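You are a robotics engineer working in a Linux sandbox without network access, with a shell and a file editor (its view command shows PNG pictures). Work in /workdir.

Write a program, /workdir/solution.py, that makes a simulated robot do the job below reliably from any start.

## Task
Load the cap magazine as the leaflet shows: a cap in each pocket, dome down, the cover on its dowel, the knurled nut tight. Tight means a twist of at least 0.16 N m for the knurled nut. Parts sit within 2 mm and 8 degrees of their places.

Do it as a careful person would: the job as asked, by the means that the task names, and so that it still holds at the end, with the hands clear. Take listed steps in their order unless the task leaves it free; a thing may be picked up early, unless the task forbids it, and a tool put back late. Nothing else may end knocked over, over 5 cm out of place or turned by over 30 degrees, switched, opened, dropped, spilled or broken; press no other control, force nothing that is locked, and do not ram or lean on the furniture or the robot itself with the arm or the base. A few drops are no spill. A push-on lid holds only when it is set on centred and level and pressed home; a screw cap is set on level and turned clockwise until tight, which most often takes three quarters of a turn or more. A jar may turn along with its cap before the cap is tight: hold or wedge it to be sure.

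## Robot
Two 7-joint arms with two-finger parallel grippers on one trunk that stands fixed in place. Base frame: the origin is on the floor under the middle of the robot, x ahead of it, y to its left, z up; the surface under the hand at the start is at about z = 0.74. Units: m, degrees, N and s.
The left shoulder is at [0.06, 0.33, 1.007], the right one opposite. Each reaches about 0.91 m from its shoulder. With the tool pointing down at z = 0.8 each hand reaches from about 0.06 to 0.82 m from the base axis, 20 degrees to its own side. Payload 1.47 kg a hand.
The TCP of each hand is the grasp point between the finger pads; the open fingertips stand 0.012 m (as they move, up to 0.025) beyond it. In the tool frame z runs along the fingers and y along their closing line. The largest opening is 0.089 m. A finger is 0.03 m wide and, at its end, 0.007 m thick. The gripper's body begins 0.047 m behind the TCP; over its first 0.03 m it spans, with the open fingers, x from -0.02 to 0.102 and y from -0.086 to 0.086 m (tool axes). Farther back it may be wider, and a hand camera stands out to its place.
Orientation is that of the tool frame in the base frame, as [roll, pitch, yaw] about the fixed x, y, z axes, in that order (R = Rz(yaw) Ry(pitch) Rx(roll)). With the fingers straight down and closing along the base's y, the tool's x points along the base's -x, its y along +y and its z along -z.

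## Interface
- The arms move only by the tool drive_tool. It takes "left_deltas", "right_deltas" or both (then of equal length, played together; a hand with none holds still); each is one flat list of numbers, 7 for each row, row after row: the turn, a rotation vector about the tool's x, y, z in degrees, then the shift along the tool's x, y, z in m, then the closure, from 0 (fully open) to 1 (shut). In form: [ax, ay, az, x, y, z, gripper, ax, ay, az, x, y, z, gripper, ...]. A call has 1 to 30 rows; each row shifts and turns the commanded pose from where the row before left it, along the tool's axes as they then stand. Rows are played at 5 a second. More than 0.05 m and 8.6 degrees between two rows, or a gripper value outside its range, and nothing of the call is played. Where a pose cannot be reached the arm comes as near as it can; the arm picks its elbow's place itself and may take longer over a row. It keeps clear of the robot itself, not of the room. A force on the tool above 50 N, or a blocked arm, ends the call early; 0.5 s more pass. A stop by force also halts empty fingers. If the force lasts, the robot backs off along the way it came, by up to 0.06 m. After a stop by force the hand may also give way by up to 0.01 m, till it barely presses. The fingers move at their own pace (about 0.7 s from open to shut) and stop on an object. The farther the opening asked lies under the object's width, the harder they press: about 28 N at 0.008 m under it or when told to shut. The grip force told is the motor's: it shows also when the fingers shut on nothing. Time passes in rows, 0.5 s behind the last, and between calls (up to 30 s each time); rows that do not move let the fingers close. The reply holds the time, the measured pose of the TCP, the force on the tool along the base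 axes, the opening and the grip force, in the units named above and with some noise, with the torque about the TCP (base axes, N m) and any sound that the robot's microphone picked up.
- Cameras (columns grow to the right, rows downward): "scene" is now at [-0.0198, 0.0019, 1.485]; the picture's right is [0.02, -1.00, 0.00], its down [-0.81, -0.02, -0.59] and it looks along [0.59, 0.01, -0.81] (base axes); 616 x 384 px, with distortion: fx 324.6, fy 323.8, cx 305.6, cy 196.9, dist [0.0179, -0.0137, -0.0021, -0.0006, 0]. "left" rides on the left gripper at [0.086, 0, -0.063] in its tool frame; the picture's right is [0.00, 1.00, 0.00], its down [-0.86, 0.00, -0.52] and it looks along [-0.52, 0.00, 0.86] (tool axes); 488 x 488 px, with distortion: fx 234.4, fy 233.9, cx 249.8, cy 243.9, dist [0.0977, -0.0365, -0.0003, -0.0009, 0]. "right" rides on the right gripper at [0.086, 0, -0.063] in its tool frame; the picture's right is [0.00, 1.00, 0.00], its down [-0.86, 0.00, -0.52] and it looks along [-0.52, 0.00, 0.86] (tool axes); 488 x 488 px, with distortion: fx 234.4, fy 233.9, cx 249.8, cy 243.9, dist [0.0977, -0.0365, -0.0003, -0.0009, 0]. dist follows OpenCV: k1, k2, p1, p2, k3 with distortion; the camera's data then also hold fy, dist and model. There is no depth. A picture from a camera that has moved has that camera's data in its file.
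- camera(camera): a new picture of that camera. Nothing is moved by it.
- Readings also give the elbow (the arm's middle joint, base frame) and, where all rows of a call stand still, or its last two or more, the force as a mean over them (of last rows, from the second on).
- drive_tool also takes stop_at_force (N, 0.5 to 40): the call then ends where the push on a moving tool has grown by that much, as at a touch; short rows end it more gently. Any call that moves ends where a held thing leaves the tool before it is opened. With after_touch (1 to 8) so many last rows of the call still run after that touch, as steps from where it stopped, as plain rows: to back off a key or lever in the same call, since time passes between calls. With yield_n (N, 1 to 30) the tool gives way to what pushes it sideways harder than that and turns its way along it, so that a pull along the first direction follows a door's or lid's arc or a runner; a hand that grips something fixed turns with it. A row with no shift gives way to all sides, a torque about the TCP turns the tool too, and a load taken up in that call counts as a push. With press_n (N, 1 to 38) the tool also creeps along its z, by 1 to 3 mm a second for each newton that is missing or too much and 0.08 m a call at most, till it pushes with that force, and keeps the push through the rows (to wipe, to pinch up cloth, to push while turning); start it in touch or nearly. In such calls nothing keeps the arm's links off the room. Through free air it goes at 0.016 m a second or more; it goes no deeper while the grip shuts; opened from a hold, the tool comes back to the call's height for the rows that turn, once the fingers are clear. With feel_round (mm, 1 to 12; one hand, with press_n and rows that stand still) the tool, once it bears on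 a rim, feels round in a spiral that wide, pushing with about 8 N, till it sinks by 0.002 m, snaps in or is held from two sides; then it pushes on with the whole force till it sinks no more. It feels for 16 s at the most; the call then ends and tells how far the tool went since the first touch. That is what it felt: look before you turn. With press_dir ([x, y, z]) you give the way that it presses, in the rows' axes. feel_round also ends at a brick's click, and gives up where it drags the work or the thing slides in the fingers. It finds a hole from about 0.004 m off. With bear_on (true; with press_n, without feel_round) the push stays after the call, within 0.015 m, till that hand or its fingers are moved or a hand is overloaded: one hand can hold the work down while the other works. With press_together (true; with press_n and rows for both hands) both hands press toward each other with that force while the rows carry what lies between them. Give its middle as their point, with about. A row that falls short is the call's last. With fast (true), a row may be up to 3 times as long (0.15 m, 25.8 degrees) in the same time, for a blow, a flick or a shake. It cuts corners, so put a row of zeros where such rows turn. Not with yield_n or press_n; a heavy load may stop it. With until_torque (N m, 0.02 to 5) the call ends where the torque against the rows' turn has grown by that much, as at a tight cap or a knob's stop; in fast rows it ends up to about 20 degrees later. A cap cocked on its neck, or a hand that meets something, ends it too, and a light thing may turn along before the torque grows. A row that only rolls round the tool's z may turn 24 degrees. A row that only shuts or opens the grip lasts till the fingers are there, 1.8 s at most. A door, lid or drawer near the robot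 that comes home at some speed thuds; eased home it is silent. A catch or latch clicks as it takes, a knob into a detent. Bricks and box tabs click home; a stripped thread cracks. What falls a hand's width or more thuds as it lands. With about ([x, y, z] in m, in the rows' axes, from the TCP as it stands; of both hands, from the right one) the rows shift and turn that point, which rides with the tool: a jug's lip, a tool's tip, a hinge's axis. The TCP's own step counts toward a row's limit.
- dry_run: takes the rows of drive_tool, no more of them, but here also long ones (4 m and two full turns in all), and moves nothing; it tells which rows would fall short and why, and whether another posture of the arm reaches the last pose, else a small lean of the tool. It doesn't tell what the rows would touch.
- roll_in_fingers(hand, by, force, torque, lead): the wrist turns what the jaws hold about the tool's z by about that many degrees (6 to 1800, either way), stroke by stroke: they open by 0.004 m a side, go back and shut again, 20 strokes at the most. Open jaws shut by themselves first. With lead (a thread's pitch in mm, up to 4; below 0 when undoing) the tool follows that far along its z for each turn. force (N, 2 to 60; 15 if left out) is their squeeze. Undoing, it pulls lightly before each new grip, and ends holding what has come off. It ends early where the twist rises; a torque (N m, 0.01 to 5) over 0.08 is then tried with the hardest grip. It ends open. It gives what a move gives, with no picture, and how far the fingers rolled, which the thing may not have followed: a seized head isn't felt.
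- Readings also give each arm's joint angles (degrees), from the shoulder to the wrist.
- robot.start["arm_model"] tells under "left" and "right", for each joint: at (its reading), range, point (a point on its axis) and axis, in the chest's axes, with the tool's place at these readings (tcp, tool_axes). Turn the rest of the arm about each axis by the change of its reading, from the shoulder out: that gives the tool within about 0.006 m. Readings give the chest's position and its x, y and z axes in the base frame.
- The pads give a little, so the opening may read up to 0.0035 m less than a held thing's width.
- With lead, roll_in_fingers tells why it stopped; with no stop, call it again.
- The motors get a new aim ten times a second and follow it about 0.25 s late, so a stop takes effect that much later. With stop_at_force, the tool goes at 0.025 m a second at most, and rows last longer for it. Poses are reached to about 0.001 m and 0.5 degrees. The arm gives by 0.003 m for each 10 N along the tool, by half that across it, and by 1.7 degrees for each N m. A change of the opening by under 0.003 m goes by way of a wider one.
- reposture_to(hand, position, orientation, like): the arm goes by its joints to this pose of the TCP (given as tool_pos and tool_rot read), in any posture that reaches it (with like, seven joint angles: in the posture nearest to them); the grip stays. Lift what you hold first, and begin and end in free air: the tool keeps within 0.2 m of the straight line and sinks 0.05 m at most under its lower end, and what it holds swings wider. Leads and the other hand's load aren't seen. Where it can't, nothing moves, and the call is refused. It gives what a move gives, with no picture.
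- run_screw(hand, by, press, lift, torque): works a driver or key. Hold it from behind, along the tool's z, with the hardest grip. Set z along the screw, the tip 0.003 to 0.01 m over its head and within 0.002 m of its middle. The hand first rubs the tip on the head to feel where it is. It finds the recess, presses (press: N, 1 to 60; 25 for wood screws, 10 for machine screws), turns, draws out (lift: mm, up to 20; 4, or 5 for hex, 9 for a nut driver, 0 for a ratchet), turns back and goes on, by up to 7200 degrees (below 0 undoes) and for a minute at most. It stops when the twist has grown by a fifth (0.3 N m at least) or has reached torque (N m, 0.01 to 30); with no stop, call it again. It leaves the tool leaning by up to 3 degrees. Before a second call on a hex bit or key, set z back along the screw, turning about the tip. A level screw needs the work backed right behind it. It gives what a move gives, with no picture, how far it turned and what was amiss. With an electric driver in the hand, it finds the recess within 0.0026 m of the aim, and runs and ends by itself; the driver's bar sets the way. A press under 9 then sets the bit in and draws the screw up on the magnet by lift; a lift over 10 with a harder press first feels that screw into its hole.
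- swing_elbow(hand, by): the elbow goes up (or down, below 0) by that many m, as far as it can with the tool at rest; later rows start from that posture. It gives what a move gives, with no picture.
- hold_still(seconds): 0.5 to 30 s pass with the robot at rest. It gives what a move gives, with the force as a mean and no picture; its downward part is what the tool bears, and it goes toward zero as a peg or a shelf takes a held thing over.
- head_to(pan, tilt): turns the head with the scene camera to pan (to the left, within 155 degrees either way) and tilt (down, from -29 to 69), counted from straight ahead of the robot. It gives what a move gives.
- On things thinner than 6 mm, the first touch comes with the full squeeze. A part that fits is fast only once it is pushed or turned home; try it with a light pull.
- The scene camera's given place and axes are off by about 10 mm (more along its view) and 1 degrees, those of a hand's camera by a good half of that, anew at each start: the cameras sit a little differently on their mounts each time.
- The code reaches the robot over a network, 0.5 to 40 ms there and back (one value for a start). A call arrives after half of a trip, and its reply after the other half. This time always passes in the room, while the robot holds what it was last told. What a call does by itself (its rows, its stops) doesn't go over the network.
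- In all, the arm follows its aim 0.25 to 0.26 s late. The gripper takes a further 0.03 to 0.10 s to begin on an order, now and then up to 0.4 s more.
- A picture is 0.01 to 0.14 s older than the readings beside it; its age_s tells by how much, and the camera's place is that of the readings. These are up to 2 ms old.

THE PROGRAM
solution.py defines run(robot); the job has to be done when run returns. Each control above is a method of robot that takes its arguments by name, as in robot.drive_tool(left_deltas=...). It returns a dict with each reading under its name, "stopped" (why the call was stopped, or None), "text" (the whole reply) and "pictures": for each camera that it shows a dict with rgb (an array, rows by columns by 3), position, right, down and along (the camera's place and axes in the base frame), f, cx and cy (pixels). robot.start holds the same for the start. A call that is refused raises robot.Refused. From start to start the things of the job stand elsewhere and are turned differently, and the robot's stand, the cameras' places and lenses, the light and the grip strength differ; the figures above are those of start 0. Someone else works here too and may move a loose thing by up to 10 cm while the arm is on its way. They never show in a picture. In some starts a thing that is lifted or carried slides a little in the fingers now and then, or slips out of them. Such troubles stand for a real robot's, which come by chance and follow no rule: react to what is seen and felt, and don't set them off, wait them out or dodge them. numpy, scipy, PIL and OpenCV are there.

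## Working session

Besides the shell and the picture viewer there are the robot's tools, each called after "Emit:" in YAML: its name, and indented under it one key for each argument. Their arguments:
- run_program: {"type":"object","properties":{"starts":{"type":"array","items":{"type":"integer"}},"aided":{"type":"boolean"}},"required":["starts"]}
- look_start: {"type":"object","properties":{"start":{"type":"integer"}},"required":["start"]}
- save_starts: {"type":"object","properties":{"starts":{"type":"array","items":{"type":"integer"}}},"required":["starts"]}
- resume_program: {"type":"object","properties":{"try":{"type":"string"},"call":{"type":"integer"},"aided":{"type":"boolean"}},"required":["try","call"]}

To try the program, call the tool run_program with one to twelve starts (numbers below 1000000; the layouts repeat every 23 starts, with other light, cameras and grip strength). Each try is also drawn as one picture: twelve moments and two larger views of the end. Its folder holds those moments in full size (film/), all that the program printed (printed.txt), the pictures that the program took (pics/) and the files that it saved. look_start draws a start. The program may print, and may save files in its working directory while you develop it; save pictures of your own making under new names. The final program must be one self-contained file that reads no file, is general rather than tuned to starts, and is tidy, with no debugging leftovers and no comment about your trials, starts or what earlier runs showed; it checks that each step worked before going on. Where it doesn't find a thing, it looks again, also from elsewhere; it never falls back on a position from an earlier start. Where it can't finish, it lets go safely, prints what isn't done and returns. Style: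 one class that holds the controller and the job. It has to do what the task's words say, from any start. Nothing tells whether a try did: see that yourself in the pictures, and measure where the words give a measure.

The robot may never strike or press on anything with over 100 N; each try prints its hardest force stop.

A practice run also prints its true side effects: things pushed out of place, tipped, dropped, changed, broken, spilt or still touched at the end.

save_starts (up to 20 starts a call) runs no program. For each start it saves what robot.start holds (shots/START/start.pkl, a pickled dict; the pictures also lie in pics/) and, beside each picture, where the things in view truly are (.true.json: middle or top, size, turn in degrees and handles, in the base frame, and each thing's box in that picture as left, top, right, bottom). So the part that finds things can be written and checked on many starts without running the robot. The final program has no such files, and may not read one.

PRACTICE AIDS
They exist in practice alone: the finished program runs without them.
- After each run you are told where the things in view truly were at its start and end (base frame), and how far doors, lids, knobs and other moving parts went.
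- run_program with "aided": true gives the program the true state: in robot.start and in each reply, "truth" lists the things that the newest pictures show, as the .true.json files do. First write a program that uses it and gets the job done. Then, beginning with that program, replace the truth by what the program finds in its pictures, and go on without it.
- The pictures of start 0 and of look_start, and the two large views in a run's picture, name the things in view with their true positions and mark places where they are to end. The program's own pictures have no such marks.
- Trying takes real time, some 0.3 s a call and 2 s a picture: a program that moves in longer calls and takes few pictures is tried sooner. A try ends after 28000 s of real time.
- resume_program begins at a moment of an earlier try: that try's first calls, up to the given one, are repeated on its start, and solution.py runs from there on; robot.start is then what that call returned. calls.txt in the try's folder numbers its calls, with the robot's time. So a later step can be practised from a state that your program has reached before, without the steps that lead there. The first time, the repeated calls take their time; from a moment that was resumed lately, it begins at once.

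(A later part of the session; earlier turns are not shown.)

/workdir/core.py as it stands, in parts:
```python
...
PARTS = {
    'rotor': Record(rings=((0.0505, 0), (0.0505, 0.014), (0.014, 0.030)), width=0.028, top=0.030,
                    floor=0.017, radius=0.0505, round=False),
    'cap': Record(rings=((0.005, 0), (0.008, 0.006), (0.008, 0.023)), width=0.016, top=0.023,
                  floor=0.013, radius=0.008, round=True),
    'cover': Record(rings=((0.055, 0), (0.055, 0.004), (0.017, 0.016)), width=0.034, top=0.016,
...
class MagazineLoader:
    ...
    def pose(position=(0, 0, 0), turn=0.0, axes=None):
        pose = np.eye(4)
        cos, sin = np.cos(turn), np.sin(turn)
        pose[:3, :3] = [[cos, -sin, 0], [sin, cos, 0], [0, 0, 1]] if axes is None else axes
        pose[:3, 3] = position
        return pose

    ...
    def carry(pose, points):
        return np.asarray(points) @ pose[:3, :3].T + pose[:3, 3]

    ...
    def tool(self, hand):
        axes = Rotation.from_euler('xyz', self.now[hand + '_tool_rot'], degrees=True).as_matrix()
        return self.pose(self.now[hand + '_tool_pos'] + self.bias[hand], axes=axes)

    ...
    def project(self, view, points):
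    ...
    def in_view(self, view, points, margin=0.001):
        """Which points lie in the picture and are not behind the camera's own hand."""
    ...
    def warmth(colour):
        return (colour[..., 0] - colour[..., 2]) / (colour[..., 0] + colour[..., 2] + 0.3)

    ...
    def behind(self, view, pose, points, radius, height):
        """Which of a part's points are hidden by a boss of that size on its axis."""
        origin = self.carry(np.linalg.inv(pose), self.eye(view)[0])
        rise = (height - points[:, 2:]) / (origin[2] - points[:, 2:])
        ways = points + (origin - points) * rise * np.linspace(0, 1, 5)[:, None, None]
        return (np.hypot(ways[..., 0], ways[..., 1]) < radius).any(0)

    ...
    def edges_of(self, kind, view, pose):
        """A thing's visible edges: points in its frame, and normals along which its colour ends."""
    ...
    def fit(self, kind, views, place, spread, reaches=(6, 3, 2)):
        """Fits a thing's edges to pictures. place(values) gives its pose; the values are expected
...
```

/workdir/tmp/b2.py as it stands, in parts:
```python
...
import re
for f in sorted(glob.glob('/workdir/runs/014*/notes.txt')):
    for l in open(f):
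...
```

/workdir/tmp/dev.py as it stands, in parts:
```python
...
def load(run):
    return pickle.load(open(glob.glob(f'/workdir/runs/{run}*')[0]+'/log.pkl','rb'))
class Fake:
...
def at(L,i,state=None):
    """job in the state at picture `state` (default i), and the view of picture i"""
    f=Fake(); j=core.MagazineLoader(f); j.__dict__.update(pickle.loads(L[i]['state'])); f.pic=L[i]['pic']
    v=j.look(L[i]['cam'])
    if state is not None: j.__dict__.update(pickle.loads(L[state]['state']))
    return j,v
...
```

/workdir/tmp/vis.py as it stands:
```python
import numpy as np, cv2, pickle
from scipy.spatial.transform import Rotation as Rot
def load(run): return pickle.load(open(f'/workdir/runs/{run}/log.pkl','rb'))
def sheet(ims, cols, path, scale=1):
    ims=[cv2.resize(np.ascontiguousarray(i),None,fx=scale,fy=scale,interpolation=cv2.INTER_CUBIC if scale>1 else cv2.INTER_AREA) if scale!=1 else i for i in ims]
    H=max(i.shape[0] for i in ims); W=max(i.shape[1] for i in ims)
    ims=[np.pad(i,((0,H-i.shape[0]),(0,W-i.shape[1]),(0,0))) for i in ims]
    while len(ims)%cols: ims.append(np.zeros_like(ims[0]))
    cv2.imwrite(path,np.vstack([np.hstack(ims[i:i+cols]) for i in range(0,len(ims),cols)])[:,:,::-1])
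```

View /workdir/tmp/o.png

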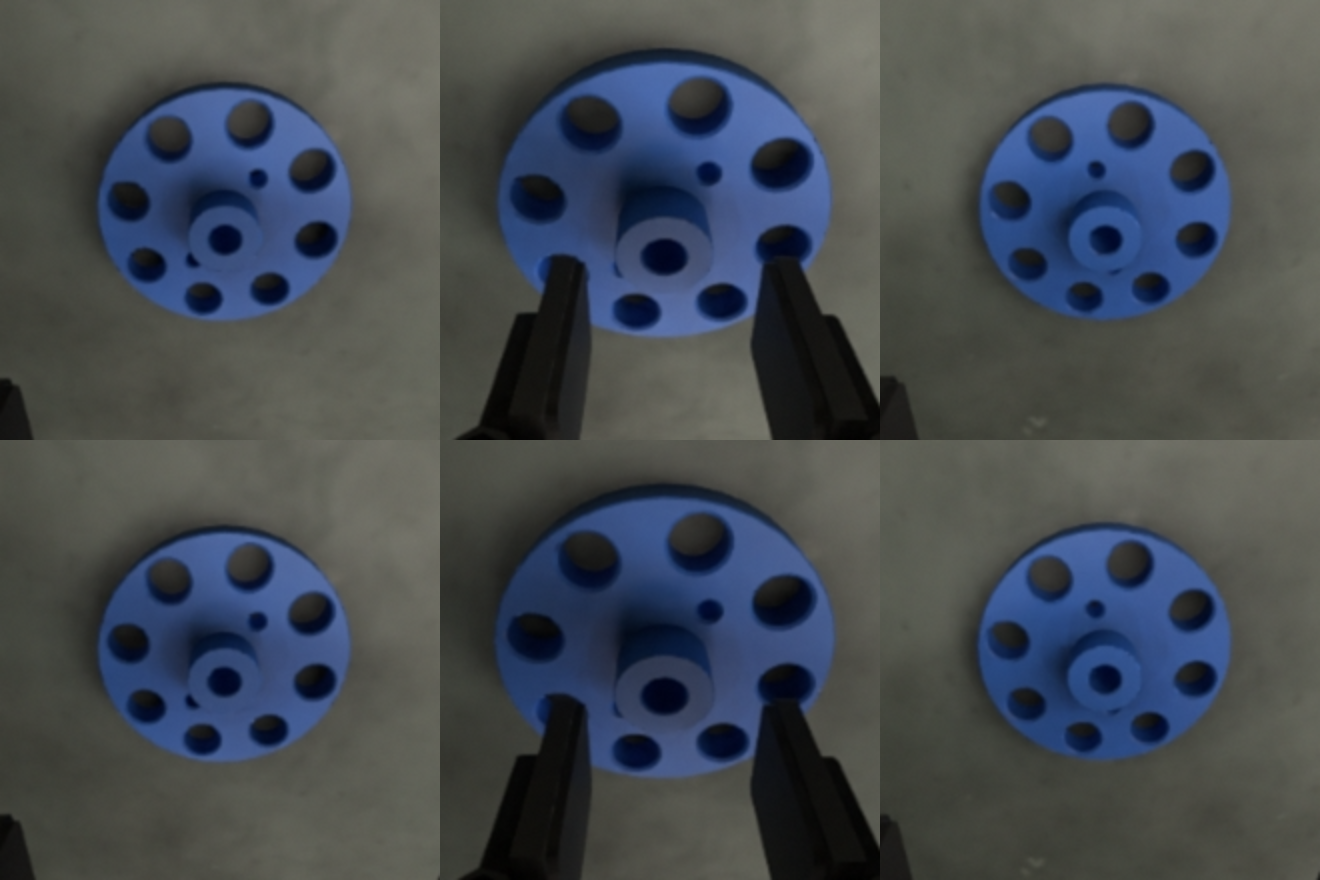

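```bash
cd /workdir/tmp && cat > b3.py <<'E'
from dev import *
import os
runs=[os.path.basename(d) for d in sorted(glob.glob('/workdir/runs/014*')+glob.glob('/workdir/runs/012*')) if os.path.exists(d+'/log.pkl')]
out=[]
for run in runs:
    L=pickle.load(open(f'/workdir/runs/{run}/log.pkl','rb'))
    for i in range(1,len(L)):
        if L[i]['stack'][-1]=='put' and L[i-1]['stack'][-1]=='pick':
            res=[]
            for k in (i-1,i):
                j,v=at(L,k); h=L[k]['cam']; held=j.held[h]; start,tip=held.in_tool,j.pose([0,0,0.02])
                def in_tool(values):
                    slide=j.pose(values[:3],axes=cv2.Rodrigues(np.array([0,values[3],0]))[0])
                    return tip@slide@np.linalg.inv(tip)@start@j.pose(turn=values[4])
                val,m=j.fit(held.thing.kind,[v],lambda x:v.tool@in_tool(x),[0.002,0.0003,0.002,0.05,0.03],(7,4,2.5,2))
                p,n=j.edges_of(held.thing.kind,v,v.tool@in_tool(val))
                c=j.project(v,j.carry(v.tool@in_tool(val),[0,0,core.PARTS[held.thing.kind].top]))[0]
                res.append((val*1000,m,c))
            d=np.linalg.norm(res[0][2]-res[1][2])
            out.append((d,run,i,held.thing.kind,(res[1][0]-res[0][0]).round(1),round(res[0][1],2),round(res[1][1],2)))
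out.sort(key=lambda r:-r[0]); print(len(out))
for r in out[:14]: print(round(r[0],1),*r[1:])
pickle.dump(out,open('b3.pkl','wb'))
E
python b3.py
```

```text
143
3.3 014_start8 46 cap [ -2.4  -0.3   4.2 -26.6  -0.3] 1.0 0.91
3.0 014_start7 46 cap [ -0.6   0.    2.3 -23.8  -0.2] 0.96 0.82
1.3 012_start3 44 cap [-1.3  0.2  0.1 70.6 -0.3] 0.45 0.82
1.2 014_start16 42 cap [-0.7  0.1 -0.5 40.1  0.2] 0.38 0.95
1.1 012_start5 76 nut [  0.2   0.1  -0.  -35.    0. ] 0.55 0.91
1.0 014_start2 46 cap [ 0.9  0.1 -0.5  6.6  0.7] 0.73 0.71
0.9 014_start9 26 rotor [  0.2   0.3   0.6  -5.6 -13.1] 0.62 0.79
0.9 012_start5 56 cap [ 0.5  0.1 -0.9 14.  -0.2] 0.7 0.62
0.9 014_start15 44 cap [ -1.8   0.2   2.  -38.8   0.1] 1.0 0.68
0.8 014_start16 32 rotor [  0.   -0.1   0.4  -0.1 -46. ] 0.62 0.85
0.8 014_start13 41 cap [  1.3  -0.4  -0.8 -37.9   0.1] 0.43 0.59
0.8 014_start11 31 cap [ -0.4  -0.2   0.9 -24.8   0.2] 0.52 0.5
0.7 012_start4 26 rotor [-0.1  0.1  0.4 -5.  -0.9] 0.68 0.84
0.7 014_start6 64 cap [ -3.8  -0.2   3.3 -23.8  -0.2] 1.0 0.75
```

```bash
cd /workdir/tmp && cat > b4.py <<'E'
from dev import *
import os
from scipy.ndimage import map_coordinates
runs=[os.path.basename(d) for d in sorted(glob.glob('/workdir/runs/014*')+glob.glob('/workdir/runs/012*')) if os.path.exists(d+'/log.pkl')]
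def contrast(j,view,pose):
    bright=np.log(view.colour.sum(2)+0.1); out=[]
    for turn in np.radians(np.arange(0,360,45)):
        t=pose@j.pose(turn=turn); lv=[]
        for r in (0.0012,0.0048):
            ring=j.ring(r,core.DISC_TOP,12,(0,core.PIN_AT)); pts=j.carry(t,ring)
            free=~j.behind(view,t,ring,0.015,0.03)&j.in_view(view,pts)
            c,rw=j.project(view,pts[free]).T
            lv.append(np.median(map_coordinates(bright,[rw,c],order=1)) if free.sum()>6 else np.nan)
        out.append(lv[1]-lv[0])
    return np.array(out)
for run in runs:
    L=pickle.load(open(f'/workdir/runs/{run}/log.pkl','rb'))
    if len(L)<26: continue
    line=''
    for i in (23,24):
        j,v=at(L,i,state=25); th=[t for t in j.things if t.kind=='rotor']
        if not th: continue
        c=contrast(j,v,th[0].pose); s=np.nan_to_num(c,nan=-9).reshape(2,4).max(0)
        line+=str(s.round(2))+' '
    # colours of plate and rotor
    j,v=at(L,20); m=j.magazine[v.camera]
    pts=j.carry(m,[[x,y,core.PLATE_TOP] for x in np.linspace(-.06,.075,28) for y in np.linspace(-.08,.08,28) if np.hypot(x,y)>.066])
    uv=j.project(v,pts[j.in_view(v,pts)]).round().astype(int); col=cv2.GaussianBlur(v.colour,(0,0),.7)[uv[:,1],uv[:,0]]
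    j2,v2=at(L,23,state=25); th=[t for t in j2.things if t.kind=='rotor'][0]
    pts=j2.carry(th.pose,j2.ring(.028,.014,40)); uv=j2.project(v2,pts).round().astype(int); c2=cv2.GaussianBlur(v2.colour,(0,0),.7)[uv[:,1],uv[:,0]]
    print(run,line,'plate w',np.percentile(j.warmth(col),[2,50]).round(2),'b',np.percentile(col[:,2]-col[:,0],[50,98]).round(2),'rotor w',np.percentile(j.warmth(c2),[50,90]).round(2),'b',np.percentile(c2[:,2]-c2[:,0],[10,50]).round(2))
E
python b4.py
```

```text
012_start1 [1.28 0.03 0.03 0.02] [1.21 0.01 0.02 0.08]  plate w [-0.15 -0.08] b [0.19 0.3 ] rotor w [-0.35 -0.3 ] b [0.94 1.  ]
012_start3 [1.2  0.01 0.02 0.01] [ 1.29 -0.    0.01  0.  ]  plate w [-0.14 -0.08] b [0.18 0.27] rotor w [-0.44 -0.42] b [0.97 1.07]
012_start4 [1.32 0.01 0.04 0.05] [ 1.41 -0.    0.02  0.1 ]  plate w [-0.17 -0.1 ] b [0.24 0.35] rotor w [-0.44 -0.4 ] b [0.96 1.02]
012_start5 [1.22 0.02 0.03 0.04] [1.36 0.02 0.09 0.01]  plate w [-0.14 -0.07] b [0.2  0.31] rotor w [-0.32 -0.28] b [0.86 0.92]
014_start10 [0.89 0.01 0.07 0.02] [1.06 0.02 0.07 0.01]  plate w [-0.14 -0.07] b [0.18 0.27] rotor w [-0.37 -0.35] b [0.89 1.04]
014_start11 [ 0.93  0.11 -0.01  0.07] [ 1.    0.03 -0.   -0.01]  plate w [-0.15 -0.08] b [0.19 0.29] rotor w [-0.44 -0.36] b [0.9  1.01]
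014_start12 [0.04 0.04 1.17 0.03] [0.03 0.04 1.17 0.05]  plate w [-0.14 -0.08] b [0.21 0.31] rotor w [-0.37 -0.35] b [0.88 0.99]
014_start13 [ 1.13 -0.01  0.02  0.04] [1.45 0.01 0.04 0.03]  plate w [-0.14 -0.08] b [0.19 0.29] rotor w [-0.42 -0.4 ] b [0.85 0.99]
014_start14 [1.32 0.02 0.01 0.02] [1.53 0.02 0.02 0.07]  plate w [-0.15 -0.08] b [0.22 0.31] rotor w [-0.47 -0.45] b [0.98 1.14]
014_start15 [1.14 0.   0.05 0.05] [1.33 0.03 0.   0.13]  plate w [-0.15 -0.08] b [0.19 0.29] rotor w [-0.4  -0.36] b [0.84 0.92]
014_start16 [1.39 0.1  0.02 0.  ] [1.51 0.14 0.06 0.01]  plate w [-0.15 -0.08] b [0.22 0.33] rotor w [-0.35 -0.31] b [0.96 1.03]
014_start2 [ 1.12  0.12 -0.   -0.01] [ 1.27  0.14 -0.02  0.01]  plate w [-0.14 -0.08] b [0.18 0.28] rotor w [-0.46 -0.44] b [0.86 1.02]
014_start6 [1.38 0.05 0.02 0.02] [1.08 0.09 0.06 0.01]  plate w [-0.14 -0.08] b [0.22 0.31] rotor w [-0.36 -0.34] b [0.84 0.97]
014_start7 [1.03 0.03 0.03 0.02] [1.16 0.02 0.03 0.05]  plate w [-0.16 -0.08] b [0.17 0.27] rotor w [-0.47 -0.45] b [0.98 1.1 ]
014_start8 [1.09 0.03 0.01 0.02] [1.34 0.01 0.02 0.02]  plate w [-0.16 -0.09] b [0.18 0.28] rotor w [-0.45 -0.43] b [0.95 1.07]
014_start9 [2.5  0.01 0.01 0.03] [ 2.84 -0.05  0.06  0.04]  plate w [-0.15 -0.08] b [0.18 0.29] rotor w [-0.26 -0.21] b [0.67 0.74]
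```

```bash
cd /workdir/tmp && cat > b5.py <<'E'
from dev import *
ims=[]
for run in ('014_start8','014_start7'):
    L=load(run)
    for k in (45,46):
        j,v=at(L,k); ims.append(cv2.resize(v.rgb[235:335,200:300],None,fx=4,fy=4,interpolation=cv2.INTER_CUBIC))
L=load('014_start9')
for k in (21,23,24,28):
    j,v=at(L,k); ims.append(cv2.resize(v.rgb,(400,400),interpolation=cv2.INTER_AREA))
sheet(ims,4,'/workdir/tmp/o.png',1)
E
python b5.py
```

```text
(no output)
```

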